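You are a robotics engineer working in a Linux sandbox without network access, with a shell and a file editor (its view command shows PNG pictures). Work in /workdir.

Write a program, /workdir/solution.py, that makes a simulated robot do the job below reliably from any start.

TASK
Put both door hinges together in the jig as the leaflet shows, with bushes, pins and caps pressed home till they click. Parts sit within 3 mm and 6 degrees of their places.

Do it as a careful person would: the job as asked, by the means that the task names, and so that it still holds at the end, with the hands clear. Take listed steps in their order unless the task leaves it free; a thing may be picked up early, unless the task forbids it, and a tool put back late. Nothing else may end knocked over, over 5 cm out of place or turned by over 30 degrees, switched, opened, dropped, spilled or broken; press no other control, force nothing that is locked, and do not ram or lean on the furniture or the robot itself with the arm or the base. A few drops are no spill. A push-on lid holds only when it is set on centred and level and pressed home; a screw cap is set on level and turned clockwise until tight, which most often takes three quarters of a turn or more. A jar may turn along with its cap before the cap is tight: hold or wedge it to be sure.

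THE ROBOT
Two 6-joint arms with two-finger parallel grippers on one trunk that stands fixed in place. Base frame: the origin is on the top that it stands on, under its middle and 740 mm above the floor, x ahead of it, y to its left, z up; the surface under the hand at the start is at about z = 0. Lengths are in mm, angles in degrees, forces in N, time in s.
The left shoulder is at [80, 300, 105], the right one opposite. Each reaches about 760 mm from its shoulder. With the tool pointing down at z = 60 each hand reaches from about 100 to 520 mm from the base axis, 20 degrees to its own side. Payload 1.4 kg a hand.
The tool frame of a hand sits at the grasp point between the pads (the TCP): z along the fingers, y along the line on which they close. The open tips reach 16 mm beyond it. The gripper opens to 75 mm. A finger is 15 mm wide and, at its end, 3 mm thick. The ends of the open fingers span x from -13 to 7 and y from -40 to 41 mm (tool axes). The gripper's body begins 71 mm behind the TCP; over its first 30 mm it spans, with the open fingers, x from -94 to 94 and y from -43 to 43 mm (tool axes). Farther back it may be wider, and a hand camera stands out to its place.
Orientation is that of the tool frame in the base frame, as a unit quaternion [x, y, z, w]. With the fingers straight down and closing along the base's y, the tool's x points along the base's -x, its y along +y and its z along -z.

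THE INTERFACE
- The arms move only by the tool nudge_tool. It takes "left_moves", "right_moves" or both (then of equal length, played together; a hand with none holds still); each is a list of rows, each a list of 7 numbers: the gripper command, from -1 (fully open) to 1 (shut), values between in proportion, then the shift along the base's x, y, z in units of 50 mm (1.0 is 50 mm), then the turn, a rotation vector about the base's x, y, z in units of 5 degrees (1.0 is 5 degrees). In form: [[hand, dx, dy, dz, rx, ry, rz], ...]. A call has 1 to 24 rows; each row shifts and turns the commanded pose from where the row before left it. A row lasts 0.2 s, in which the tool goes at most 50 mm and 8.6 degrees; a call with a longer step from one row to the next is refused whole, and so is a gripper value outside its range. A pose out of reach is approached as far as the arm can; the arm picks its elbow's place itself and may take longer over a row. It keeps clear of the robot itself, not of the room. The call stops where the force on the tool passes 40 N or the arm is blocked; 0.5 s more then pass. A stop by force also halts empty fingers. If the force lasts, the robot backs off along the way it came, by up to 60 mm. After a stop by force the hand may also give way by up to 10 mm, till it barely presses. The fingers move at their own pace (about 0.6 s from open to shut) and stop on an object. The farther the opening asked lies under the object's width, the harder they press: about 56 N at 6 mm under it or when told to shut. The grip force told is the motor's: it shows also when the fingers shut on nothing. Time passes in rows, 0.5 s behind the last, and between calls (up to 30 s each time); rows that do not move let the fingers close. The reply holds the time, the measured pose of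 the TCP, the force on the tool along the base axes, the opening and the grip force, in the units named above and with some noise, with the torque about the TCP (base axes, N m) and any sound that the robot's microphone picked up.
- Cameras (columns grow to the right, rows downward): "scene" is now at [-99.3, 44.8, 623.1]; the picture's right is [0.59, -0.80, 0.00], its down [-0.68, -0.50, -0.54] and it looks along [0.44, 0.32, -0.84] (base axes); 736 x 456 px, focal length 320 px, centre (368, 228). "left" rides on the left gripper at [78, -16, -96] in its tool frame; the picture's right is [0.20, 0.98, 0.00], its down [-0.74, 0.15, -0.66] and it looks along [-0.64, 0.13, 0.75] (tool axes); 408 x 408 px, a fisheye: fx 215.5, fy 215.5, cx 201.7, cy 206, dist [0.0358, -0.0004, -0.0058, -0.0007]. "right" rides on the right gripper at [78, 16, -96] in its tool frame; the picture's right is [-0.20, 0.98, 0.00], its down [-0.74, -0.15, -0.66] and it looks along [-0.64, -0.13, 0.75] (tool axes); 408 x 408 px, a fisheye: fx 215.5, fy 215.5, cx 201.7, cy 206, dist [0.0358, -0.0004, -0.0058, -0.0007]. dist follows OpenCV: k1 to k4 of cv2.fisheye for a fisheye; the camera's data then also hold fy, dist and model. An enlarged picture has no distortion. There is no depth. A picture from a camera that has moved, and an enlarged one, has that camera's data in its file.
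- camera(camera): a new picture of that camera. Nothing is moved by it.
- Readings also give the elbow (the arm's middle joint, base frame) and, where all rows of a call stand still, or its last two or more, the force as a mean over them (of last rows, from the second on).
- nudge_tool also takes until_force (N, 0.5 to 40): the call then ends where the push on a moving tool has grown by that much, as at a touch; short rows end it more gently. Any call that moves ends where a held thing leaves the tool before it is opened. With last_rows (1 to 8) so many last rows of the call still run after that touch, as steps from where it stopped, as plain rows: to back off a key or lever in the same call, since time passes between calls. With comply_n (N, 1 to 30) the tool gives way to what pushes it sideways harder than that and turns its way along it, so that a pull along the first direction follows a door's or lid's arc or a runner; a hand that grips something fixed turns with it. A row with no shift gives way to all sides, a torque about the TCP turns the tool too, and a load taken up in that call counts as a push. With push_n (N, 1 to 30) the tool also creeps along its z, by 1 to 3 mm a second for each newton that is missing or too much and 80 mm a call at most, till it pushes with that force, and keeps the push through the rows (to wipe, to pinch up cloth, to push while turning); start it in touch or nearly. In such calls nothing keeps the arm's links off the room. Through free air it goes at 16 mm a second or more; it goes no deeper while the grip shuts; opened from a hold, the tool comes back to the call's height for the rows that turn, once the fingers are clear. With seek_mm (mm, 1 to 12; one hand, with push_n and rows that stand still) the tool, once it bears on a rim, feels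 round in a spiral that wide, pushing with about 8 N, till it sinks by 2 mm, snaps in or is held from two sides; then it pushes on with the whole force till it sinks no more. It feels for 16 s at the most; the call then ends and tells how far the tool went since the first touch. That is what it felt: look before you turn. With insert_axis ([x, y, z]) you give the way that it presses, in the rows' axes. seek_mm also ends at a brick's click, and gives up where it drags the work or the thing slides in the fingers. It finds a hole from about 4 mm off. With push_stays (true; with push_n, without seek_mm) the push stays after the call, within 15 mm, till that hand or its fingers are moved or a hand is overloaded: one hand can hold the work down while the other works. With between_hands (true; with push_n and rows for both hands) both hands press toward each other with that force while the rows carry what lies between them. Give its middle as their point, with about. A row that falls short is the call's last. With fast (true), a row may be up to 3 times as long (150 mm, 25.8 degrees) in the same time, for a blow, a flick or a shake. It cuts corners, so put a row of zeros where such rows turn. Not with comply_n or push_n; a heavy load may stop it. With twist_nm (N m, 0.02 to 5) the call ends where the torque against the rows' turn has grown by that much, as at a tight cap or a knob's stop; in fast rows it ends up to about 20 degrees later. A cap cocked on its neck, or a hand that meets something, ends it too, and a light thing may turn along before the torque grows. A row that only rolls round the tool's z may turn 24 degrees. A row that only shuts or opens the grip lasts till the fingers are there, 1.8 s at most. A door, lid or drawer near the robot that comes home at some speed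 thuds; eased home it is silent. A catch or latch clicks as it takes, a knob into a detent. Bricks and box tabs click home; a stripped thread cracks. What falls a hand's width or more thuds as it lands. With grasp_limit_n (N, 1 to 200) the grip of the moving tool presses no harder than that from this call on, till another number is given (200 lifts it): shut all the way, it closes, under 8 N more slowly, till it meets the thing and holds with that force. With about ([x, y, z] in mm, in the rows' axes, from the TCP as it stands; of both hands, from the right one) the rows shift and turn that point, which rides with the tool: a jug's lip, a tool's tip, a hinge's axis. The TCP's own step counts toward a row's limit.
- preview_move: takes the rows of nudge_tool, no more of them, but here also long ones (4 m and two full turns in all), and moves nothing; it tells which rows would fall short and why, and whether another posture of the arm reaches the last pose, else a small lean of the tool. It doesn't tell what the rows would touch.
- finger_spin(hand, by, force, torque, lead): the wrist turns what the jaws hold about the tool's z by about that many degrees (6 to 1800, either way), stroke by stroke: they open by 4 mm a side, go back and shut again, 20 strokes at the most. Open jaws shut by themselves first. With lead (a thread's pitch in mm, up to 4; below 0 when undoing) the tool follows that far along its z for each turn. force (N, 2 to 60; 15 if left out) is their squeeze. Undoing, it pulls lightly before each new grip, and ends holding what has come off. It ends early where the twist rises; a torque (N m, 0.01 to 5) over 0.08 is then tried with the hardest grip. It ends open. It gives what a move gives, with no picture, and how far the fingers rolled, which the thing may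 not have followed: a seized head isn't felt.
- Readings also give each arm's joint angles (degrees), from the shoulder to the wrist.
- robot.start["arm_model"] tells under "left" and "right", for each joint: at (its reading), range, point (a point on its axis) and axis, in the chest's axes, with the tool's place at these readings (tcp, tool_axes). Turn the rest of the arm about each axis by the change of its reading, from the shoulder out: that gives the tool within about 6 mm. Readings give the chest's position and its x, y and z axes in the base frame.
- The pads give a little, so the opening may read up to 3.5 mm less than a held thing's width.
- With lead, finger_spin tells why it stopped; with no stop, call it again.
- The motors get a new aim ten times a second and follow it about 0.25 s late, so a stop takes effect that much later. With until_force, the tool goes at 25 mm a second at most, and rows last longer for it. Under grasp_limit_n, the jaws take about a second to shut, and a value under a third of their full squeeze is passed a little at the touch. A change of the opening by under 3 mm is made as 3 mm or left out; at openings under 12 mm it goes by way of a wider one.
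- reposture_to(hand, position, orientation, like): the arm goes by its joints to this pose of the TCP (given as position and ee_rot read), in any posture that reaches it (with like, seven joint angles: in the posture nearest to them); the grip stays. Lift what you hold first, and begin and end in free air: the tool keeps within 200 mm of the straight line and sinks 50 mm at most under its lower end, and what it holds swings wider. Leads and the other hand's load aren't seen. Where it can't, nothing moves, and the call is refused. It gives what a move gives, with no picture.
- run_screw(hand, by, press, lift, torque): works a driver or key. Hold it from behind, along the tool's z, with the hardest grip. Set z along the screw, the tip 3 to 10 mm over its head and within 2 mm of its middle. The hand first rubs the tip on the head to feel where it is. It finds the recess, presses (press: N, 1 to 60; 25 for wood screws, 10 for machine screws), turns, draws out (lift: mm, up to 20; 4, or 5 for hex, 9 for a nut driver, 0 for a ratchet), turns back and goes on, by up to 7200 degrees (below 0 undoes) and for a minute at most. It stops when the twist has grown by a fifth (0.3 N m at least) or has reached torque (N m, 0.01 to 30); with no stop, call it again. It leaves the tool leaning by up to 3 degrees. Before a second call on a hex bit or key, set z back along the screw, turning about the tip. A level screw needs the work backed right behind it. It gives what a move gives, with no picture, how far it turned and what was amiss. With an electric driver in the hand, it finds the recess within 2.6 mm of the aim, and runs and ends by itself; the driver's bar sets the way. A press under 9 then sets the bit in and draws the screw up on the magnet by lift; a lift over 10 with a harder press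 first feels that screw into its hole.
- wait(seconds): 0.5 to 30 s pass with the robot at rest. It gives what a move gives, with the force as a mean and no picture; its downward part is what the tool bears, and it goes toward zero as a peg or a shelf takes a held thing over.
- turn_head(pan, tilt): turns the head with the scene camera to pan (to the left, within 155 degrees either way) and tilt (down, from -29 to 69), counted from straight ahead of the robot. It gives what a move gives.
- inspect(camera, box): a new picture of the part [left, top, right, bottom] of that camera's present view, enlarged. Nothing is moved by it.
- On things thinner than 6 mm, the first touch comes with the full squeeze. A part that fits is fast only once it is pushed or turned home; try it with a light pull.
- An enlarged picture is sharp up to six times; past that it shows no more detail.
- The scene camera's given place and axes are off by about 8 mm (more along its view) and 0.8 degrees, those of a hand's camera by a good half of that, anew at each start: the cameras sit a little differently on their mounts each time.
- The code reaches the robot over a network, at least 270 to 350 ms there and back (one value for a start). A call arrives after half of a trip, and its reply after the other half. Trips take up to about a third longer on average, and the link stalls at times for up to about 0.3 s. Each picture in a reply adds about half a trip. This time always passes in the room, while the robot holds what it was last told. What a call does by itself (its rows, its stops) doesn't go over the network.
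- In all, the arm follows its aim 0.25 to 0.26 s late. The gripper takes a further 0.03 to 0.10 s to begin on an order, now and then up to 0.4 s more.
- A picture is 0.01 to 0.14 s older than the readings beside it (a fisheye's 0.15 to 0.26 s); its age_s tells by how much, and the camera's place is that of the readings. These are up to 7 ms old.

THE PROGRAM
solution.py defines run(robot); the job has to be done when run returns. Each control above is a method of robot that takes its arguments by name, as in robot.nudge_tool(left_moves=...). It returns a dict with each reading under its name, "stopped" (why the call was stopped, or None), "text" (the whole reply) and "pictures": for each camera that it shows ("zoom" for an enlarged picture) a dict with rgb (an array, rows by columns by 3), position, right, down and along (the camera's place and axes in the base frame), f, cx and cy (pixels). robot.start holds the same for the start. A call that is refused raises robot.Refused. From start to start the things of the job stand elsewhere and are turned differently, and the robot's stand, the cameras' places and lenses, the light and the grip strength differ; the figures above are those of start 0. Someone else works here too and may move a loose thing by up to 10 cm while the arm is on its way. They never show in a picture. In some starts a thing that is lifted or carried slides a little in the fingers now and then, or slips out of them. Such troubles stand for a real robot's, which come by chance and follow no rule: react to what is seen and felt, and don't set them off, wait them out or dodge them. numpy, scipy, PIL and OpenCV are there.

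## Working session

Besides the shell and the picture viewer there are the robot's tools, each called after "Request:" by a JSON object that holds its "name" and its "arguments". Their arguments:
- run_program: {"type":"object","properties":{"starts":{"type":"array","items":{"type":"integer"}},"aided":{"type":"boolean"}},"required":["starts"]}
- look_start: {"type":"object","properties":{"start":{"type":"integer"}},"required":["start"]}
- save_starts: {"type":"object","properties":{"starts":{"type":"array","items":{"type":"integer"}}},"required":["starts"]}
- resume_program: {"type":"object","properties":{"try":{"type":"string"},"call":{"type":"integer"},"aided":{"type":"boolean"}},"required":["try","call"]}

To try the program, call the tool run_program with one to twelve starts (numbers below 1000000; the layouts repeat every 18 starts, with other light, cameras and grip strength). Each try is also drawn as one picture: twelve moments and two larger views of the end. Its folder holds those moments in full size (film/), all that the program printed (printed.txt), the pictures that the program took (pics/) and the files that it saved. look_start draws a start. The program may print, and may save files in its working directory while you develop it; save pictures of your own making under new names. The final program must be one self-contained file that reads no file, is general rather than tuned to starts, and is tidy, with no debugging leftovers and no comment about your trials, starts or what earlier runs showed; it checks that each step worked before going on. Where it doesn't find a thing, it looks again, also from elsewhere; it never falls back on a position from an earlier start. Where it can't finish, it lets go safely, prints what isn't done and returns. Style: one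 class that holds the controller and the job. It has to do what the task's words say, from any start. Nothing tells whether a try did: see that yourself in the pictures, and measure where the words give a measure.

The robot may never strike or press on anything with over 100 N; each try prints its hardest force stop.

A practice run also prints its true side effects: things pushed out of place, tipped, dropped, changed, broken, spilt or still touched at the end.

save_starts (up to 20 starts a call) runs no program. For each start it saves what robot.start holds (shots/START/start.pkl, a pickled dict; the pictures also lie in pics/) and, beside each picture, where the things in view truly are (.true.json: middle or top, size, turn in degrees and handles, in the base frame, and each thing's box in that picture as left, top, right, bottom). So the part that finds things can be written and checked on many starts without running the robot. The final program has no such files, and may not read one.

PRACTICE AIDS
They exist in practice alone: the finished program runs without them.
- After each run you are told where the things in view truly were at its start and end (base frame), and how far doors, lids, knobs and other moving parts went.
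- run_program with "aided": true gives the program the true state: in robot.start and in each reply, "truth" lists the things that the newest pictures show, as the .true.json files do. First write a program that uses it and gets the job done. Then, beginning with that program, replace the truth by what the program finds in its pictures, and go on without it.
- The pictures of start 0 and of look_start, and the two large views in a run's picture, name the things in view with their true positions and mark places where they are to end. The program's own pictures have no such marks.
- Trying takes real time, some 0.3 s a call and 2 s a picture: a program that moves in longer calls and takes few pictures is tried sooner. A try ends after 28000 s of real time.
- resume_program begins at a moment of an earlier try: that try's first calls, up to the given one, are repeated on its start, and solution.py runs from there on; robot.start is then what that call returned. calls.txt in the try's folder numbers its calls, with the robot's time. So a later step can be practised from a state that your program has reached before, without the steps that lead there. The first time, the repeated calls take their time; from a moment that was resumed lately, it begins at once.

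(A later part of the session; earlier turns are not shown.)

```bash
cd /workdir; cat src/44_job* ; cat src/50_run*
```

```text
    # --------------------------------------------------------------- the job
    def park(self, hand):
        arm = self.arms[hand]
        for _ in range(3):
            if not arm.parked:
                try:
                    self.go(hand, forward(hand, arm.rest))
                    arm.parked = True
                except RuntimeError:
                    self.choose_rest(hand)
        if not arm.parked:
            raise RuntimeError(f"the {hand} arm doesn't get out of the way")

    def take_turn(self, hand):
        """Clear the other arm away. A hand's first turn begins with looks at its fingers and at the jig, which show its errors."""
        self.park(OTHER[hand])
        arm, self.active = self.arms[hand], hand
        arm.parked = False
        if arm.known:
            return
        arm.known, arm.opening = True, 40.0
        tools = np.vstack([self.stances(apply(self.pose("jig"), (x, 20, 0)), (125,)) for x in (-60, 0, 60)])
        costs, postures = self.costs(hand, tools[:, None], 40), backward(hand, tools)
        for visit in range(3):
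            if costs.min() < np.inf:
                self.go(hand, tools[costs.argmin()])
            if visit == 0:
                self.grip(hand, 40)
                self.look(hand, hand, 10)
            if costs.min() < np.inf:
                self.observe(self.picture(hand, apply(self.pose("jig"), corners((-100, -55, 12), (100, 80, 35)))), "jig")
                costs += 12 * np.exp(-(norm(postures - postures[costs.argmin()]) / 70) ** 2)

    def host(self, name):
        """The thing that takes the part."""
        host = STEPS[kind_of(name)].host
        return host if host == "jig" else f"{host} {name.split()[1]}"

    def seat(self, name):
        """Where the part belongs, level and facing the way the jig does."""
        jig, place = self.pose("jig"), STEPS[kind_of(name)].seat
        if kind_of(name) in ROUND:
            return frame(apply(self.pose(self.host(name)), place), jig[:3, :3])
        return jig @ frame(place + X * STATIONS[int(name.split()[1])])

    def off_seat(self, name):
        """How far the part is from its seat, along the jig's axes, and by what angle."""
        off = inv(self.seat(name)) @ self.pose(name)
        return off[:3, 3], tilt_of(off) if kind_of(name) in ROUND else norm(rotvec(off))

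    def has_clicked(self, name):
        return STEPS[kind_of(name)].proud > 0 and self.clicks > self.nodes[name].clicks

    def is_placed(self, name):
        """Whether the part sits in its seat, or over it where it has yet to be pressed. A body comes down with its fork."""
        shift, angle = self.off_seat(name)
        if self.has_clicked(name):
            return norm(shift) < 7
        if kind_of(name) == "body" and name.replace("body", "fork") in self.riders(name):
            return norm(shift[:2]) < 4 and shift[2] < 9 and angle < 10
        return norm(shift[:2]) < 2.2 and -2 < shift[2] < 2 + STEPS[kind_of(name)].proud and angle < 5

    def has_entered(self, name):
        """Whether the part is so far into or onto its host that lifting it might lift that too."""
        shift, angle = self.off_seat(name)
        if kind_of(name) == "fork":
            return norm(self.pose(name, self.host(name))[:3, 3]) < 26 and shift[2] < 10 and angle < 25
        return kind_of(name) == "pin" and norm(shift[:2]) < 3 and shift[2] < 32

    def foot_room(self, name, stop):
        """How far the part keeps from the arms' feet at that stop on its way in."""
        y, z, _ = STEPS[kind_of(name)].stops[stop]
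        return foot_gap(apply(self.seat(name) @ frame((0, y, z)), self.model(name).dots)).min()

    def pick(self, name, aside):
        """Choose a hand and a grip that serve for the seat as well, or else for a place to regrip at, and take the part up."""
        kind, pose = kind_of(name), self.pose(name)
        for steep in (False, True):
            grips = grips_of(kind, steep)
            here = {hand: self.grip_costs(hand, name, grips, self.way_up(name, pose), 14) for hand in SIDE}
            plan = self.best_carry(grips, here, {hand: self.grip_costs(hand, name, grips, self.way_in(name), 7) for hand in SIDE})
            if plan.cost < DEAR and not aside:
                break
        else:
            plan.cost += aside * FAR
            plan = plan if self.has_entered(name) else min(plan, self.relay(name, grips, here), key=lambda option: option.cost)
        if plan.cost >= FAR:
            self.lose(name, "can't be taken where it seems to lie")
        hand, arm = plan.hand, self.arms[plan.hand]
        self.trail("pick", name, hand, plan.cost, plan.width, rotvec(plan.grip @ DOWN4))
        if not arm.known:
            return self.take_turn(hand)
        self.take_turn(hand)
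        arm.opening = plan.width + 14
        self.go(hand, self.way_up(name, self.pose(name))[1] @ plan.grip)
        self.loosen(name, (1, 1, 0.2, 0.3, 0.3, 1))
        turns = kind not in ROUND or tilt_of(pose) > 20
        if not self.look(hand, name, 22, (8, 8, 1 + 7 * (tilt_of(pose) > 20), 2, 2, 10 * turns)):
            self.lose(name, "isn't where it was")
        if self.room(hand, backward(hand, self.pose(name) @ plan.grip)[None], arm.opening, skip=name).min() < -3:
            raise RuntimeError(f"no room to take the {name} that way")
        self.line(hand, shifted(self.pose(name) @ plan.grip, 17 * Z), 15)
        view = self.picture(hand, self.bounds(name, 6))
        self.observe(view, hand)
        if not self.observe(view, name, (3, 3, 3, 3, 3, 3 * turns)):
            self.lose(name, "isn't where it was")
        self.settle(hand, self.pose(name) @ plan.grip, 1.2)
        self.grip(hand, 0)
        arm.width = self.state[hand + "_gripper_width"]
        self.trail("gripped", arm.width, twist(plan.grip @ self.pose(name, hand)))
        if not max(plan.width - 4, plan.width / 2) < arm.width < plan.width + 2:
            self.grip(hand, max(arm.width, plan.width) + 12)
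            self.loosen(name, (5, 5, 1, 2, 2, 8))
            raise RuntimeError(f"the grip on the {name} failed")
        self.take_hold(hand, name, plan.grip)
        arm.aside, arm.place, self.nodes[name].misses = plan.place is not None, plan.place, []
        if kind == "fork" and self.has_entered(name):
            return self.slide_home(hand, name)
        self.line(hand, shifted(self.pose(hand), 22 * Z), 6)
        self.lift(hand, max(20, FLOOR - self.bounds(name)[:, 2].min()))

    def take_hold(self, hand, name, grip):
        """Note that the part is in the hand: the pads have centred it between them and squared it up."""
        self.arms[hand].load = name
        self.hand_over(name, hand)
        square = FAR if kind_of(name) in ROUND else 0.3
        self.loosen(name, (0.5, 5, 0.4, 5, 1, 5 * (square < 1)), frame(PAD))
        self.assume(name, hand, inv(grip), (FAR, 0.25, FAR, 0.6, FAR, square), apply(grip, PAD))

    def watch_load(self, view, name):
        """Observe the part in the hand, allowing for its having slid or swung between the pads."""
        self.loosen(name, 0.15 * SLIDE, frame(PAD))
        return any(self.observe(view, name, doubt * SLIDE, frame(PAD)) for doubt in (4, 10))

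    def watch_seat(self, hand, name):
        """Look at the held part and at what is to take it."""
        around = apply(self.seat(name), corners((-25, -25, 0), (25, 25, STEPS[kind_of(name)].entry)))
        view = self.picture(hand, np.vstack([self.bounds(name, 4), around]))
        host = self.host(name)
        seen = [self.observe(view, thing) for thing in dict.fromkeys(("jig", host))]
        if not self.watch_load(view, name) or not seen[-1]:
            self.trail("!! unseen", name, seen)
        self.trail("off seat", *self.off_seat(name), "in hand", twist(self.pose(name, hand) @ DOWN4))

    def deliver(self, hand, name):
        """Take the held part to its seat or, where this grip doesn't allow that, to a place where it can be taken anew."""
        self.watch_load(self.picture(hand, self.bounds(name, 10)), name)
        self.trail("deliver", name)
        turns = np.array([flat(0, 0, 0, yaw) for yaw in range(0, 360 if kind_of(name) in ROUND else 1, 10)])
        count = np.ones(len(turns))
        grips = SimpleNamespace(pose=turns @ self.pose(hand, name), width=self.arms[hand].width * count, dislike=0 * count, family=0 * count.astype(int))
        costs = self.grip_costs(hand, name, grips, self.way_in(name), 7)
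        if costs.min() < np.inf and not self.arms[hand].aside:
            return self.install(hand, name, turns[costs.argmin()])
        place = self.relay(name, grips, {hand: 0 * count}, self.arms[hand].place).place
        self.arms[hand].place = None
        if place is None:
            self.arms[hand].aside = False
            raise RuntimeError(f"no place to put the {name} down")
        way = self.way_up(name, place)
        goal = place @ grips.pose[self.grip_costs(hand, name, grips, way, 10).argmin()]
        self.go(hand, shifted(goal, way[1][:3, 3] - place[:3, 3]))
        self.line(hand, shifted(goal, 8 * Z))
        self.line(hand, shifted(goal, -2.5 * Z), 3, push=0)
        self.release(hand, None)
        self.loosen(name, (2, 2, 2, 3, 3, 3))
        self.assume(name, None, shifted(place, -Z * apply(place, self.model(name).dots)[:, 2].min()), (FAR, FAR, 0.3, 0.3, 0.3, FAR))

    def feed(self, hand, goal, way, give, short):
        """Push the held part along the way to the tool's goal, and work it in with small circles where it catches.

        Tells whether it got there, or no more than so much short of it."""
        beyond = shifted(goal, give * way)
        self.line(hand, beyond, 2.5, push=0)
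        u = unit(np.cross(way, (1, 1, 1) - way * sum(way)))
        for radius in (1.2, 2.4, 3.6, 0):
            lag = (goal[:3, 3] - self.pose(hand)[:3, 3]) @ way
            self.trail("feed", radius, "lag %.1f" % lag, self.pose(hand)[:3, 3] - goal[:3, 3], self.state[hand + "_ft_force"])
            if lag < short or not radius:
                return lag < short
            circle = [radius * rot(way * angle) @ u for angle in range(0, 450, 45)] + [np.zeros(3)]
            self.follow(hand, backward(hand, np.array([shifted(beyond, step) for step in circle])), push=0)

    def install(self, hand, name, turn):
        """Line the held part up over its seat, feed it in and let go. Each time it catches, the aim is spread a little wider."""
        step, node = STEPS[kind_of(name)], self.nodes[name]

        def tool_for(y, z):
            spread = rot(Z * 137 * node.tries) @ X * min(0.7 * np.sqrt(node.tries), 2) * (node.tries % 3 > 1) * (z >= step.stops[0][1])
            return self.seat(name) @ frame(spread * (1, kind_of(name) != "fork", 0) + (0, y, z)) @ turn @ self.pose(hand, name)

        start = step.stops[0][0]
        self.go(hand, tool_for(start, step.hover))
        self.watch_seat(hand, name)
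        for _ in range(4):
            for _ in range(3):
                self.settle(hand, tool_for(start, step.entry + 3), 0.7)
                self.watch_seat(hand, name)
                if norm((tool_for(start, step.entry + 3) - self.pose(hand))[:2, 3]) < 0.8:
                    break
            node.clicks = self.clicks
            last = (start, step.entry + 3)
            for y, z, short in step.stops:
                way = self.seat(name)[:3, :3] @ unit(np.r_[0, y - last[0], z - last[1]])
                if not self.feed(hand, tool_for(y, z), way, step.give, short + 0.1 * min(node.tries, 8)):
                    break
                last = (y, z)
            else:
                if kind_of(name) not in ROUND:
                    self.watch_seat(hand, name)
                if kind_of(name) in ROUND or norm(self.off_seat(name)[0][:2]) < 4.5 and self.off_seat(name)[1] < 6:
                    self.release(hand, self.host(name))
                    return self.settle_in(hand, name)
            node.tries += 1
            if self.has_entered(name) and (kind_of(name) == "pin" or last != step.stops[0][:2] and self.off_seat(name)[0][1] > -4):
                break
            self.line(hand, shifted(self.pose(hand), self.seat(name)[:3, 1] * min(start - self.off_seat(name)[0][1], 0) * (start < 0)), 5)
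            self.line(hand, tool_for(start, step.entry + 4), 5)
        self.arms[hand].aside = node.tries % 12 >= 8 and not self.riders(name)[1:]
        raise RuntimeError(f"the {name} doesn't go in")

    def slide_home(self, hand, name):
        """Bring a held fork that is on its knuckle already down between the rails and up to its stop."""
        self.watch_seat(hand, name)
        shift, seat = self.off_seat(name)[0], self.seat(name)
        self.line(hand, seat @ frame(shift.clip((0, -FAR, 0), (0, -2, FAR))) @ self.pose(hand, name), 2.5, push=0)
        for place, way in (((0, min(shift[1], -2), 0), -Z), ((0, 0, 0), seat[:3, 1])):
            self.feed(hand, seat @ frame(place) @ self.pose(hand, name), way, 2.5, 1.2)
        self.release(hand, self.host(name))
        for part in (self.host(name), name):
            self.settle_in(hand, part)

    def release(self, hand, parent):
        """Ease off, open the fingers and draw them up."""
        self.follow(hand, [self.true_joints(hand)], push=0)
        self.let_go(hand, parent)
        self.grip(hand, self.arms[hand].width + 8)
        self.lift(hand, 24)

    def settle_in(self, hand, name):
        """See where the part that was let go has come to rest."""
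        step, host = STEPS[kind_of(name)], self.host(name)
        snaps = step.proud > 0 and not self.has_clicked(name)
        rest = inv(self.pose(host)) @ shifted(self.seat(name), Z * step.rest * snaps)
        self.declare(name, host, rest, (0.8, 0.8, 0.2 + 3 * snaps, 0.2 + 1.5 * snaps, 0.2 + 1.5 * snaps, 1.5 * (kind_of(name) not in ROUND)))
        if not self.inspect(hand, name) and not self.has_clicked(name):
            self.lose(name, "isn't in its seat")

    def inspect(self, hand, name):
        """Look at a part in the jig, at first close to its seat and then more widely. Tells whether it was found."""
        view = self.picture(hand, self.bounds(name, 14))
        for thing in dict.fromkeys(("jig", self.host(name))):
            self.observe(view, thing)
        doubt = np.array([3, 3, 5, 6, 6, 5 * (kind_of(name) not in ROUND)])
        found = any(self.observe(view, name, times * doubt) for times in (1, 2.5))
        self.trail("rests", name, found, *self.off_seat(name))
        return found

    def press(self, name):
        """Press the part with the fingertips, harder and harder, till it clicks."""
        step, model = STEPS[kind_of(name)], self.model(name)
        axes = np.array([pointing(yaw, pitch) for yaw in range(0, 360, 10) for pitch in range(-35, 46, 5)])
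        tips = np.c_[-0.6 - 6.9 * np.clip(axes[:, 2, 0] / 0.15, -1, 1), np.zeros(len(axes)), np.full(len(axes), 16)]
        tools = np.array([frame(model.high[2] * Z - R @ tip, R) for R, tip in zip(axes, tips)])
        way = np.array([shifted(self.seat(name), Z * z) for z in (0, step.proud + 10)])
        costs = {hand: self.costs(hand, way @ tools[:, None], step.tips, name) + 25 * axes[:, 2, 0] ** 2
                 + norm((backward(hand, way[1] @ tools) - self.true_joints(hand)) * JOINT_WEIGHT) / 10 for hand in SIDE}
        hand = min(SIDE, key=lambda hand: costs[hand].min())
        if costs[hand].min() == np.inf:
            raise RuntimeError(f"no way to press the {name}")
        tool = tools[costs[hand].argmin()]
        self.take_turn(hand)
        moved = norm((backward(hand, way[1] @ tool) - self.true_joints(hand)) * JOINT_WEIGHT)
        self.arms[hand].opening = step.tips
        self.go(hand, way[1] @ tool)
        if moved > 15:
            self.inspect(hand, name)
        shift = self.off_seat(name)[0] * (0.5, 0.5, 1)
        touch = self.seat(name) @ frame(shift) @ tool
        self.settle(hand, shifted(touch, 3.5 * Z), 1.0)
        self.line(hand, touch, 2.5, push=3)
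        force = 10.0
        for _ in range(16):
            if self.has_clicked(name) or self.state[hand + "_ft_force"][2] > 32:
                break
            touch[2, 3] = min(touch[2, 3], self.pose(hand)[2, 3])
            self.follow(hand, [backward(hand, touch)] * 3, push=force)
            self.trail("press", int(force), self.pose(hand)[:3, 3] - (self.seat(name) @ tool)[:3, 3], self.state[hand + "_ft_force"], self.state.get("heard"))
            force += 7 if force < 24 else 4 * (force < 28 or touch[2, 3] - self.pose(hand)[2, 3] < 2)
        touch[2, 3] = self.pose(hand)[2, 3]
        self.follow(hand, [backward(hand, touch)] * 2, push=0)
        self.lift(hand, 22)
        if self.has_clicked(name):
            return self.settle_in(hand, name)
        self.loosen(name, (0.3, 0.3, step.proud / 2, 1, 1, 0))
        self.inspect(hand, name)

    def recover(self):
        """After trouble, get the working hand clear of what is under it. A part that has entered its host stays there."""
        hand = self.active
        if hand:
            name = self.arms[hand].load
            if name and self.has_entered(name):
                self.release(hand, self.host(name))
                self.loosen(name, (1, 1, 2, 1, 1, 1))
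                self.inspect(hand, name)
            self.lift(hand, float(np.clip(FLOOR + 20 - self.pose(hand)[2, 3], 0, 60)))

    def fit(self, name, aside=False):
        """Do whatever the part needs next until it is in its place or, with aside, out of the jig."""
        trouble, last, presses = None, "too many tries", 0
        self.nodes[name].clicks = self.clicks
        for _ in range(30):
            try:
                if trouble:
                    trouble = None
                    self.recover()
                holder = next((hand for hand, arm in self.arms.items() if arm.load == name), None)
                if holder:
                    self.deliver(holder, name)
                elif self.is_lost(name):
                    if not self.find_again(name):
                        last = "it can't be found"
                        break
                elif aside and not self.top_at(self.middle(name)):
                    return
                elif aside or not self.is_placed(name):
                    self.pick(name, aside)
                elif STEPS[kind_of(name)].proud and not self.has_clicked(name):
                    if presses == 6:
                        last = "it doesn't click"
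                        break
                    self.press(name)
                    presses += 1
                else:
                    return
            except (RuntimeError, self.robot.Refused) as error:
                trouble = last = error
                self.trail("!!", name, error)
        raise RuntimeError(last)

    def swap_stations(self):
        """From now on the leaves and bushes meant for one station are meant for the other."""
        swap = {f"{kind} {i}": f"{kind} {1 - i}" for kind in ("body", "bush", "fork") for i in (0, 1)}
        self.nodes = {swap.get(name, name): node for name, node in self.nodes.items()}
        for node in self.nodes.values():
            node.parent = swap.get(node.parent, node.parent)

    def lift_across(self, station):
        """Where an arm's foot bars the fork's slide, put the fork on at the other station and let the two bodies change places."""
        other = 1 - station
        self.fit(f"fork {other}")
        self.fit(f"body {station}", aside=True)
        self.swap_stations()
        self.fit(f"body {station}")
        self.loosen(f"fork {station}", (1, 3, 1, 2, 1, 2))
        self.inspect(self.active, f"fork {station}")
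        self.fit(f"fork {station}")
        self.fit(f"body {other}")

    def set_down(self):
        """Put whatever a hand holds on a free spot of the bench, or failing that straight down, and get clear of it."""
        for attempt in range(5):
            with suppress(RuntimeError, self.robot.Refused):
                self.recover()
                for hand, arm in self.arms.items():
                    if arm.load and attempt < 3:
                        arm.aside = True
                        self.deliver(hand, arm.load)
                    elif arm.load:
                        lowest = apply(self.pose(arm.load), self.model(arm.load).dots)[:, 2].min()
                        self.ask("nudge_tool", until_force=12, **{hand + "_moves": [[1, 0, 0, -lowest / 1000, 0, 0, 0]] * 20})
                        arm.aim = self.reading(hand)
                        self.release(hand, None)
                return

    def assemble(self):
        """Work through the leaflet. A hinge that can't be finished is left as far as it got."""
        for name in PARTS:
            station = name.split()[1]
            try:
                if name == "fork 0" and not self.undone:
                    for barred in (0, 1):
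                        if self.foot_room(f"fork {barred}", 0) < 3 and self.foot_room(f"fork {barred}", -1) > SEAT_ROOM:
                            self.lift_across(barred)
                if any(part.endswith(station) and (self.is_lost(part) or not self.is_placed(part)) for part in self.undone):
                    raise RuntimeError("a step before it isn't done")
                if kind_of(name) == "fork" and self.foot_room(name, -1) <= SEAT_ROOM:
                    raise RuntimeError("the block that an arm stands on takes up its seat")
                self.fit(name)
                self.trail("DONE", name, self.state["clock"])
            except (RuntimeError, self.robot.Refused) as error:
                self.undone[name] = error
                self.trail("FAILED", name, error)
                self.set_down()

    def review(self):
        """Look once more at each finished hinge, and note the parts that have left their places."""
        for station in (0, 1):
            if f"cap {station}" not in self.undone:
                for view in self.hand_views(self.middle(f"fork {station}"), 1):
                    view = self.picture(view.source, np.vstack([self.bounds(f"{kind} {station}", 10) for kind in STEPS]))
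                    self.observe(view, "jig")
                    for name in (f"{kind} {station}" for kind in ("body", "fork", "roller", "cap")):
                        found = self.observe(view, name, (3, 3, 1, 1, 1, 4 * (kind_of(name) not in ROUND)))
                        shift, angle = self.off_seat(name)
                        self.trail("review", name, found, shift, angle)
                        if not found or norm(shift) > 3 or angle > 6:
                            self.undone[name] = "it isn't seen in its place at the end"

    def work(self):
        """Do the job, leave the hands clear of it, and tell what isn't done."""
        try:
            self.survey()
            for hand in SIDE:
                self.choose_rest(hand)
            self.assemble()
            self.review()
        except (RuntimeError, ValueError, self.robot.Refused) as error:
            self.undone["the job"] = error
        self.set_down()
        for hand in SIDE:
            with suppress(RuntimeError, self.robot.Refused):
                self.park(hand)
        print("\n".join(f"Not done: {name}: {why}" for name, why in self.undone.items()) or "Both hinges are put together.")

def run(robot):
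    HingeAssembly(robot).work()
```

```bash
cd /workdir; cat src/41_look.py; cat src/40_core.py
```

```text
    # --------------------------------------------------------------- looking
    @staticmethod
    def read_pose(picture):
        u, _, v = np.linalg.svd(np.array([picture["right"], picture["down"], picture["along"]], float).T)
        return frame(picture["position"], u @ v)

    def picture(self, camera, points=None):
        """A picture of that camera, enlarged as far as it still takes in the points."""
        lens = self.robot.start["pictures"][camera]
        middle = np.array(lens["rgb"].shape[1::-1]) / 2
        half = middle * (0.8 if camera in SIDE else 1)
        if points is not None:
            P = apply(inv(self.pose(camera + " camera")), points)
            angle = np.arctan2(norm(P[:, :2]), P[:, 2]).clip(0, 1.2)
            radius = angle * (1 + lens["dist"][0] * angle ** 2) if camera in SIDE else np.tan(angle)
            uv = np.clip((lens["cx"], lens["cy"]) + lens["f"] * radius[:, None] * unit(P[:, :2]), middle - half, middle + half)
            small = middle * max((np.ptp(uv, axis=0) / middle).max() / 2, 0.18)
            middle, half = np.clip((uv.min(0) + uv.max(0)) / 2, middle - half + small, middle + half - small), small
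        picture = self.ask("inspect", camera=camera, box=[int(v) for v in np.r_[middle - half, middle + half]])["pictures"]["zoom"]
        if camera not in SIDE:
            self.head = self.read_pose(picture)
        rgb = cv2.GaussianBlur(np.float32(picture["rgb"]) * self.gains[camera], (0, 0), 0.8)
        view = view_of(rgb, float(picture["f"]), np.array([picture["cx"], picture["cy"]]) - 0.5, np.full(rgb.shape[:2], FAR, np.float32))
        if points is not None and view.f > 5.5 * norm(P.mean(0)):
            view = shrunk(view, 5 * norm(P.mean(0)) / view.f)
        view.source, view.camera = camera, camera + " camera"
        self.shade(view)
        return view

    def shade(self, view):
        """Mark where the robot itself shows in the picture."""
        balls = [np.c_[np.linspace(*POLE[:2], 60), np.full(60, POLE[2])]]
        for hand, arm in self.arms.items():
            own = arm_balls(hand, arm.opening)
            own = own[own[:, 0] < (2 if hand == view.source else 7)]
            balls.append(np.c_[place_balls(chain(hand, self.true_joints(hand)), own), own[:, 4]])
        balls = np.vstack(balls)
        P = apply(inv(self.pose(view.camera)), balls[:, :3])
        for k in np.argsort(-P[:, 2]):
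            if P[k, 2] > max(2 * balls[k, 3], 0.4 * norm(P[k])):
                rays = unit(P[k]) + balls[k, 3] / norm(P[k]) * GLOBE
                cv2.fillConvexPoly(view.depth, cv2.convexHull(project(view, 1000 * rays).astype(np.int32)), float(P[k, 2]))

    def screens(self, view, name):
        """The things that may hide this one in the picture, with their poses in the camera's frame."""
        names = self.things() + [view.source] * (view.source in SIDE)
        return [(self.model(n), self.pose(n, view.camera)) for n in names if n != name]

    def observe(self, view, name, doubt=None, about=None):
        """Find the thing in the picture near where it is expected, and learn from it. Tells whether it was found.

        A doubt says how far it may have moved meanwhile; that is believed only where it fits the picture clearly better."""
        prior, J = self.relation(name, view.camera)
        model, kind, best = self.model(name), kind_of(name), None
        ray = inv(prior)[:3, 3] - model.middle
        spread = J @ self.cov @ J.T + 0.01 * np.eye(6)
        spread[:3, :3] += np.outer(ray, ray) * (0.002 if name == "jig" else 0.025 if kind in ROUND else 0.006) ** 2
        for more in [np.zeros((6, 6))] + ([] if doubt is None else [self.spread_of(name, doubt, about)]):
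            fit = locate(view, model, prior, spread + more, self.screens(view, name))
            fit.step, fit.more = twist(inv(prior) @ fit.pose), more
            surprise = fit.step @ np.linalg.solve(spread + more, fit.step)
            allowed = 150 if fit.found > 0.7 and fit.count > 200 else 60 if doubt is None else 30
            if fit.found >= (0.45 if kind in LOOKS else 0.5) and fit.count >= 15 and surprise < allowed:
                best = fit if not best or fit.support > 1.12 * best.support and fit.found > best.found else best
            if not more.any() or best is None or best is fit:
                self.trail("observe", view, name, prior, fit, surprise)
        if best:
            if best.more.any():
                self.loosen(name, best.more)
            self.learn(J, spread + best.more, best.step, best.information)
        return bool(best)

    def look(self, hand, name, margin, doubt=None):
        """Take a picture of the thing and observe it. Tells whether it was found."""
        return self.observe(self.picture(hand, self.bounds(name, margin)), name, doubt)

    # ------------------------------------------------------------- searching
    def from_above(self, view, image, height):
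        """The image as a map of the bench at that height."""
        P = apply(inv(self.pose(view.camera)), GRID + height * Z)
        uv = np.where(P[..., 2:] > 30, project(view, P), -9).astype(np.float32)
        return cv2.remap(np.float32(image), uv[..., 0], uv[..., 1], cv2.INTER_LINEAR)

    def spots(self, view, name, near):
        """Places where something of the thing's colour and size lies that nothing known accounts for, the likeliest first."""
        kind, model = kind_of(name), self.model(name)
        known = cv2.dilate(np.uint8(view.depth < FAR), np.ones((3, 3) if near is None else (19, 19)))
        ground = np.zeros_like(known)
        tops = [SHAPES["jig"], SHAPES["board"]] * (near is not None) + [FEET] * (kind in LOOKS)
        for other, at in self.screens(view, name) + [(FEET, inv(self.pose(view.camera)))]:
            for piece in other.solids:
                P = apply(at, np.vstack([piece.points, piece.edges[:, :3]]))
                if (P[:, 2] > 20).sum() > 2:
                    hull = cv2.convexHull(project(view, P[P[:, 2] > 20]).astype(np.int32))
                    cv2.fillConvexPoly(ground if any(other is top for top in tops) else known, hull, 1)
        known, bench, grey = cv2.dilate(known, np.ones((3, 3))), likeness(view.rgb, "bench"), view.rgb.mean(2) + 1
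        darker = ramp(1 - grey / cv2.dilate(grey, np.ones((31, 31))), 0.15, 0.4) * (1 - likeness(view.rgb, "yellow"))
        own = likeness(view.rgb, LOOKS[kind]) if kind in LOOKS else np.where(ground, darker, 1) * (1 - bench)
        layers = np.dstack([own * (1 - known), np.maximum(bench, ground) * (1 - known), 1 - known])
        own, around, shown = np.moveaxis(self.from_above(view, layers, min(model.middle[2], 22)), -1, 0)
        narrow, wide = (lambda image, share=share: cv2.GaussianBlur(image, (0, 0), share * model.size / CELL) for share in (0.18, 0.5))
        score = (narrow(own) - wide(own)) * ramp(wide(around) / (wide(shown) + 1e-6), 0.25, 0.55)
        peaks = (score > 0.06) & (score == cv2.dilate(score, np.ones((7, 7))))
        places = GRID[peaks] + min(model.middle[2], 22) * Z
        doubt = 1 if near is None else 1 + (norm(places[:, :2] - near[:2]) / 120) ** 2
        return places[np.argsort(-score[peaks] / doubt)]

    def top_at(self, spot, margin=0.0):
        """How high the surface is on which a thing would lie there."""
        tops = [top for name, top in (("jig", PLATE_TOP), ("board", BOARD_TOP)) if name in self.things()
                and (np.abs(apply(inv(self.pose(name)), spot)[:2]) < self.model(name).high[:2] + margin).all()]
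        return max(tops, default=0.0)

    def recognise(self, view, name, model, poses, reach, least, lean=1.0):
        """Search the picture for the thing near these poses, and take note of it where it is found."""
        fit = search(view, self.pose(view.camera), model, poses, reach, self.screens(view, name), lean)
        self.trail("observe", view, name, fit.pose, fit, -1)
        shown = fit.count / max(len(outline(whole_view(view), model, fit.pose).P), 1)
        if fit.found < least + 0.4 * max(0.75 - shown, 0) or fit.count < 40:
            return False
        ray = inv(fit.pose)[:3, 3] - model.middle
        self.declare(name, view.camera, fit.pose, np.zeros(6))
        self.loosen(name, np.diag([4, 4, 4, 9, 9, 9]) + np.outer(*[np.r_[0.04 * ray, 0, 0, 0]] * 2), fit.pose @ frame(model.middle))
        self.hand_over(name, None)
        if lean == 1:
            at = self.pose(name)
            rest = max(poses, key=lambda pose: pose[2, :3] @ at[2, :3])
            level = flat(0, 0, 0, yaw_of(at @ inv(rest))) @ rest
            level[:2, 3] += (apply(at, model.middle) - apply(level, model.middle))[:2]
            self.assume(name, None, level, (FAR, FAR, 0.2, 0.1, 0.1, FAR), model.middle)
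        return True

    def seek(self, view, name, near, tried):
        """Take a closer look at the places in the picture where the thing may be. Tells whether it was found.

        A part that is lost may have fallen over, and on the jig or at an edge it may lean any way."""
        kind, model = kind_of(name), self.model(name)
        if kind == "leaflet":
            return self.seek_leaflet(view)
        if kind == "board":
            model = group(model, [(SHAPES[part], np.array([x, y, z])) for part, (x, z) in BOARD.items() for y in (-40, 40)])
        misses = self.nodes[name].misses if near is not None else []
        fresh = [spot for spot in self.spots(view, name, near) if all(norm(spot - other) > 25 for other in tried.setdefault(kind, []))
                 and sum(norm((spot - miss)[:2]) < 25 for miss in misses) < 3]
        for spot in fresh[:4]:
            tried[kind].append(spot)
            close = self.picture(view.source, spot + corners(*np.outer((-0.62, 0.62), (1, 1, 0.4)) * (model.size + 20)))
            floor = self.top_at(spot) if near is not None else 0.0
            uneven = near is not None and (floor == PLATE_TOP or self.top_at(spot, model.size / 3) != self.top_at(spot, -model.size / 3))
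            nearby = norm(spot - self.pose(view.camera)[:3, 3]) < (1.5 if near is None else 2.5) * model.size
            places = [spot] + [spot + rot(Z * turn) @ X * 0.17 * model.size for turn in range(0, 360 * nearby, 60)]
            poses = [flat(*place[:2], floor, yaw) @ rest for rest in rests(kind)[:1 if near is None else None]
                     for yaw in range(0, 1 if kind in ROUND and abs(rest[2, 2]) > 0.9 else 360, 10) for place in places]
            if uneven:
                leans = self.chance.normal(0, 8, (len(poses), 3)) * (1, 1, 0)
                poses += [frame(spot + 5 * Z, rot(lean)) @ shifted(pose, -spot) for pose, lean in zip(poses, leans)]
            if self.recognise(close, name, model, poses, 0.3 * model.size, 0.56, 12.0 if uneven else 1.0):
                if kind == "board":
                    self.take_stock(close)
                return True
        return False

    def seek_leaflet(self, view):
        """The leaflet stands behind the jig, with its back to the wall."""
        if "jig" not in self.things():
            return False
        jig = self.pose("jig")
        poses = [jig @ flat(x, 345, 0, yaw) for x in (-100, 0, 100) for yaw in (-12, -6, 0, 6, 12)]
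        if not self.recognise(view, "leaflet", SHAPES["leaflet"], poses, 70, 0.5):
            return False
        self.wall = np.r_[-jig[:3, 1], (self.bounds("leaflet") @ jig[:3, 1]).max()]
        return True

    def take_stock(self, view):
        """Put the small parts at their places on the board, each first one at the place that is seen to hold it more surely."""
        board = self.pose("board", view.camera)
        for kind, (x, z) in BOARD.items():
            places = [frame((x, y, z)) for y in (-40, 40)]
            fits = [refine(view, SHAPES[kind], board @ at, board @ at, (3, 3, 2, 1, 1, 1), [(SHAPES["board"], board)]) for at in places]
            for station, k in enumerate(np.argsort([-fit.found if fit.count > 10 else -0.5 for fit in fits])):
                self.declare(f"{kind} {station}", "board", places[k], (2, 2, 0.3, 0.5, 0.5, 0.01))

    def head_views(self, pans):
        for pan in pans:
            self.ask("turn_head", pan=float(np.clip(pan, -150, 150)), tilt=64.0)
            self.loosen("scene camera", (0.5, 0.5, 0.5, 0.1, 0.1, 0.1))
            view = self.picture("scene")
            self.bench = np.maximum(self.bench, self.from_above(view, likeness(view.rgb, "bench"), 0))
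            yield view

    def hand_views(self, near, count, name=None):
        """Pictures from a hand over one part of the bench after another, the nearest to the place first."""
        places = GRID[::30, ::30][cv2.GaussianBlur(self.bench, (0, 0), 10)[::30, ::30] > 0.15]
        for place in [near] + sorted(places, key=lambda place: norm(place - near))[1:count]:
            tools = self.stances(place, (130,))
            costs = {hand: self.costs(hand, tools[:, None], 75) + 3 * (hand != self.active) for hand in SIDE}
            hand = min(SIDE, key=lambda hand: costs[hand].min())
            if costs[hand].min() < np.inf:
                with suppress(RuntimeError):
                    self.take_turn(hand)
                    self.arms[hand].opening = 75.0
                    self.go(hand, tools[costs[hand].argmin()])
                if name:
                    self.nodes[name].lost = True
                yield self.picture(hand)

    def overviews(self, near):
        """Pictures in which to search: from the working hand, from the head, and then from the hands moved about."""
        if self.active:
            self.grip(self.active, 75 if self.pose(self.active)[2, 3] > FLOOR + 15 else self.arms[self.active].opening)
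            yield self.picture(self.active)
        pan = self.robot.start["head pan, tilt"][0] if near is None else np.degrees(np.arctan2(near[1], max(near[0], 0) + 150))
        yield from self.head_views(pan + np.array([0, -45, 45]))
        if self.wall is not None:
            yield from self.hand_views(self.middle("jig") if near is None else near, 5)
            for hand in SIDE:
                self.park(hand)
        yield from self.head_views(pan + np.array([-20, 20, -100, 100]))
        if self.wall is not None:
            yield from self.hand_views(self.middle("jig") if near is None else near, 16)

    def survey(self):
        """Look from one place after another until the jig, the leaflet, the board and the leaves are found."""
        names = ["jig", "leaflet", "board", "fork 0", "fork 1", "body 0", "body 1"]
        for view in self.overviews(None):
            tried = {}
            names = [name for name in names if not self.seek(view, name, None, tried)]
            if not names:
                return
        raise RuntimeError("can't find the " + " and the ".join(names))

    def find_again(self, name):
        """Search for a lost part around where it was first missed, and tell whether it was found.

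        What is seen from afar has to pass a close look too."""
        node = self.nodes[name]
        for view in self.overviews(node.misses[0]):
            self.trail("seek", name)
            if self.seek(view, name, node.misses[0], {}):
                place = self.middle(name)
                if view.source in SIDE and norm((place - self.pose(view.source)[:3, 3])[:2]) < 90:
                    return True
                if all(self.seek(close, name, place, {}) for close in self.hand_views(place, 1, name)):
                    return True
                node.misses.append(place)
        return False
class HingeAssembly:
    """Keeps a running estimate of the robot and the parts, moves the arms, and works through the leaflet."""

    def __init__(self, robot):
        self.robot = robot
        self.state = robot.start
        self.nodes = {}
        self.cov = np.zeros((0, 0))
        self.head = self.read_pose(robot.start["pictures"]["scene"])
        self.declare("scene camera", "head", np.eye(4), (5, 5, 8, 0.6, 0.6, 0.6))
        self.gains = {camera: white_balance(picture["rgb"]) for camera, picture in robot.start["pictures"].items()}
        self.arms = {}
        for hand in SIDE:
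            tool = self.reading(hand)
            joints = backward(hand, tool)
            self.arms[hand] = SimpleNamespace(aim=tool, joints=joints, lag=np.zeros(6), bias=np.zeros(6), opening=75.0, load=None,
                                              width=0.0, aside=False, place=None, rest=joints, parked=True, known=False, barred=[], pathless=0, steady=FAR)
            for kind, sigma in ERRORS.items():
                self.declare(f"{hand} {kind}", None, np.zeros(6), sigma)
            self.declare(hand + " camera", hand, MOUNT[hand], (4, 4, 4, 0.35, 0.35, 0.35))
        self.wall = self.active = None
        self.bench = np.zeros(GRID.shape[:2], np.float32)
        self.chance = np.random.default_rng(0)
        self.clicks = 0
        self.undone = {}

    # ---------------------------------------------------------- the estimate
    def declare(self, name, parent, value, sigma):
        """Start the estimate of a pose in its parent's frame (or of six joint errors) afresh."""
        if name not in self.nodes:
            self.nodes[name] = SimpleNamespace(slot=slice(len(self.cov), len(self.cov) + 6), misses=[], tries=0, clicks=0)
            self.cov = np.pad(self.cov, (0, 6))
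        node = self.nodes[name]
        node.parent, node.value, node.lost = parent, value, False
        self.cov[node.slot] = self.cov[:, node.slot] = 0
        self.loosen(name, sigma)

    def spread_of(self, name, sigma, about=None):
        """The covariance of a doubt along a pose's own axes, or along those of a frame given in its parent's."""
        A = np.eye(6) if about is None else carry(inv(self.nodes[name].value) @ about)
        return A @ (np.diag(np.square(sigma)) if np.ndim(sigma) == 1 else sigma) @ A.T

    def loosen(self, name, sigma, about=None):
        slot = self.nodes[name].slot
        self.cov[slot, slot] += self.spread_of(name, sigma, about)

    def joint_errors(self, hand, joints):
        return sum(share * self.nodes[f"{hand} {kind}"].value for kind, share in error_shares(joints).items()) + wrist_sag(hand, joints)

    def true_joints(self, hand):
        arm = self.arms[hand]
        return arm.joints + self.joint_errors(hand, arm.joints) - arm.lag

    def trace(self, name):
        """The pose in the base frame, and how it depends on everything that is estimated."""
        J = np.zeros((6, len(self.cov)))
        if name in (None, "head"):
            return (self.head if name else np.eye(4)), J
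        if name in SIDE:
            frames = chain(name, self.true_joints(name))
            axes = joint_axes(frames)
            for kind, share in error_shares(self.arms[name].joints).items():
                J[:, self.nodes[f"{name} {kind}"].slot] = share * axes
            return frames[-1], J
        node = self.nodes[name]
        T, J = self.trace(node.parent)
        T = T @ node.value
        J[:, node.slot] += carry(T)
        return T, J

    def pose(self, name, within=None):
        return inv(self.trace(within)[0]) @ self.trace(name)[0]

    def relation(self, name, within):
        (T, J), (W, K) = self.trace(name), self.trace(within)
        return inv(W) @ T, carry(inv(T)) @ (J - K)

    def learn(self, J, spread, step, information):
        """Pass a correction of one relative pose on to everything that it depends on."""
        gain = self.cov @ J.T @ np.linalg.inv(spread)
        self.cov -= gain @ (spread - np.linalg.inv(np.linalg.inv(spread) + information)) @ gain.T
        self.cov = (self.cov + self.cov.T) / 2
        change = gain @ step
        for node in self.nodes.values():
            node.value = node.value + change[node.slot] if node.value.ndim == 1 else node.value @ screw(change[node.slot])

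    def assume(self, name, within, pose, sigma, point=(0, 0, 0)):
        """Learn that the thing has this pose within another, to sigma along the other's axes at a point of the thing."""
        now, J = self.relation(name, within)
        spread = J @ self.cov @ J.T + 1e-4 * np.eye(6)
        A = carry(inv(frame(apply(now, point))) @ now)
        information = A.T @ np.diag(1 / np.square(sigma, dtype=float)) @ A
        self.learn(J, spread, np.linalg.solve(np.linalg.inv(spread) + information, information @ twist(inv(now) @ pose)), information)

    def hand_over(self, name, parent):
        """From now on the thing moves with another parent."""
        node = self.nodes[name]
        node.value, J = self.relation(name, parent)
        node.parent = parent
        A = np.eye(len(self.cov))
        A[node.slot] = J
        self.cov = A @ self.cov @ A.T

    def is_lost(self, name):
        return name in self.nodes and (self.nodes[name].lost or self.is_lost(self.nodes[name].parent))

    def riders(self, carrier):
        """All that moves with the carrier."""
        return [rider for name in self.things() if self.nodes[name].parent == carrier for rider in [name] + self.riders(name)]

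    def things(self):
        return [name for name in self.nodes if kind_of(name) in SHAPES and not self.is_lost(name)]

    def model(self, name):
        if name in SIDE:
            return finger_shape(round(self.state[name + "_gripper_width"], 1))
        return SHAPES[kind_of(name)]

    def middle(self, name):
        return apply(self.pose(name), self.model(name).middle)

    def bounds(self, name, margin=0.0):
        model = self.model(name)
        low, high = ((-25, model.low[1] + 12, -20), (10, model.high[1] - 12, 16)) if name in SIDE else (model.low, model.high)
        return apply(self.pose(name), corners(np.subtract(low, margin), np.add(high, margin)))

    def trail(self, *what):
        pass
```

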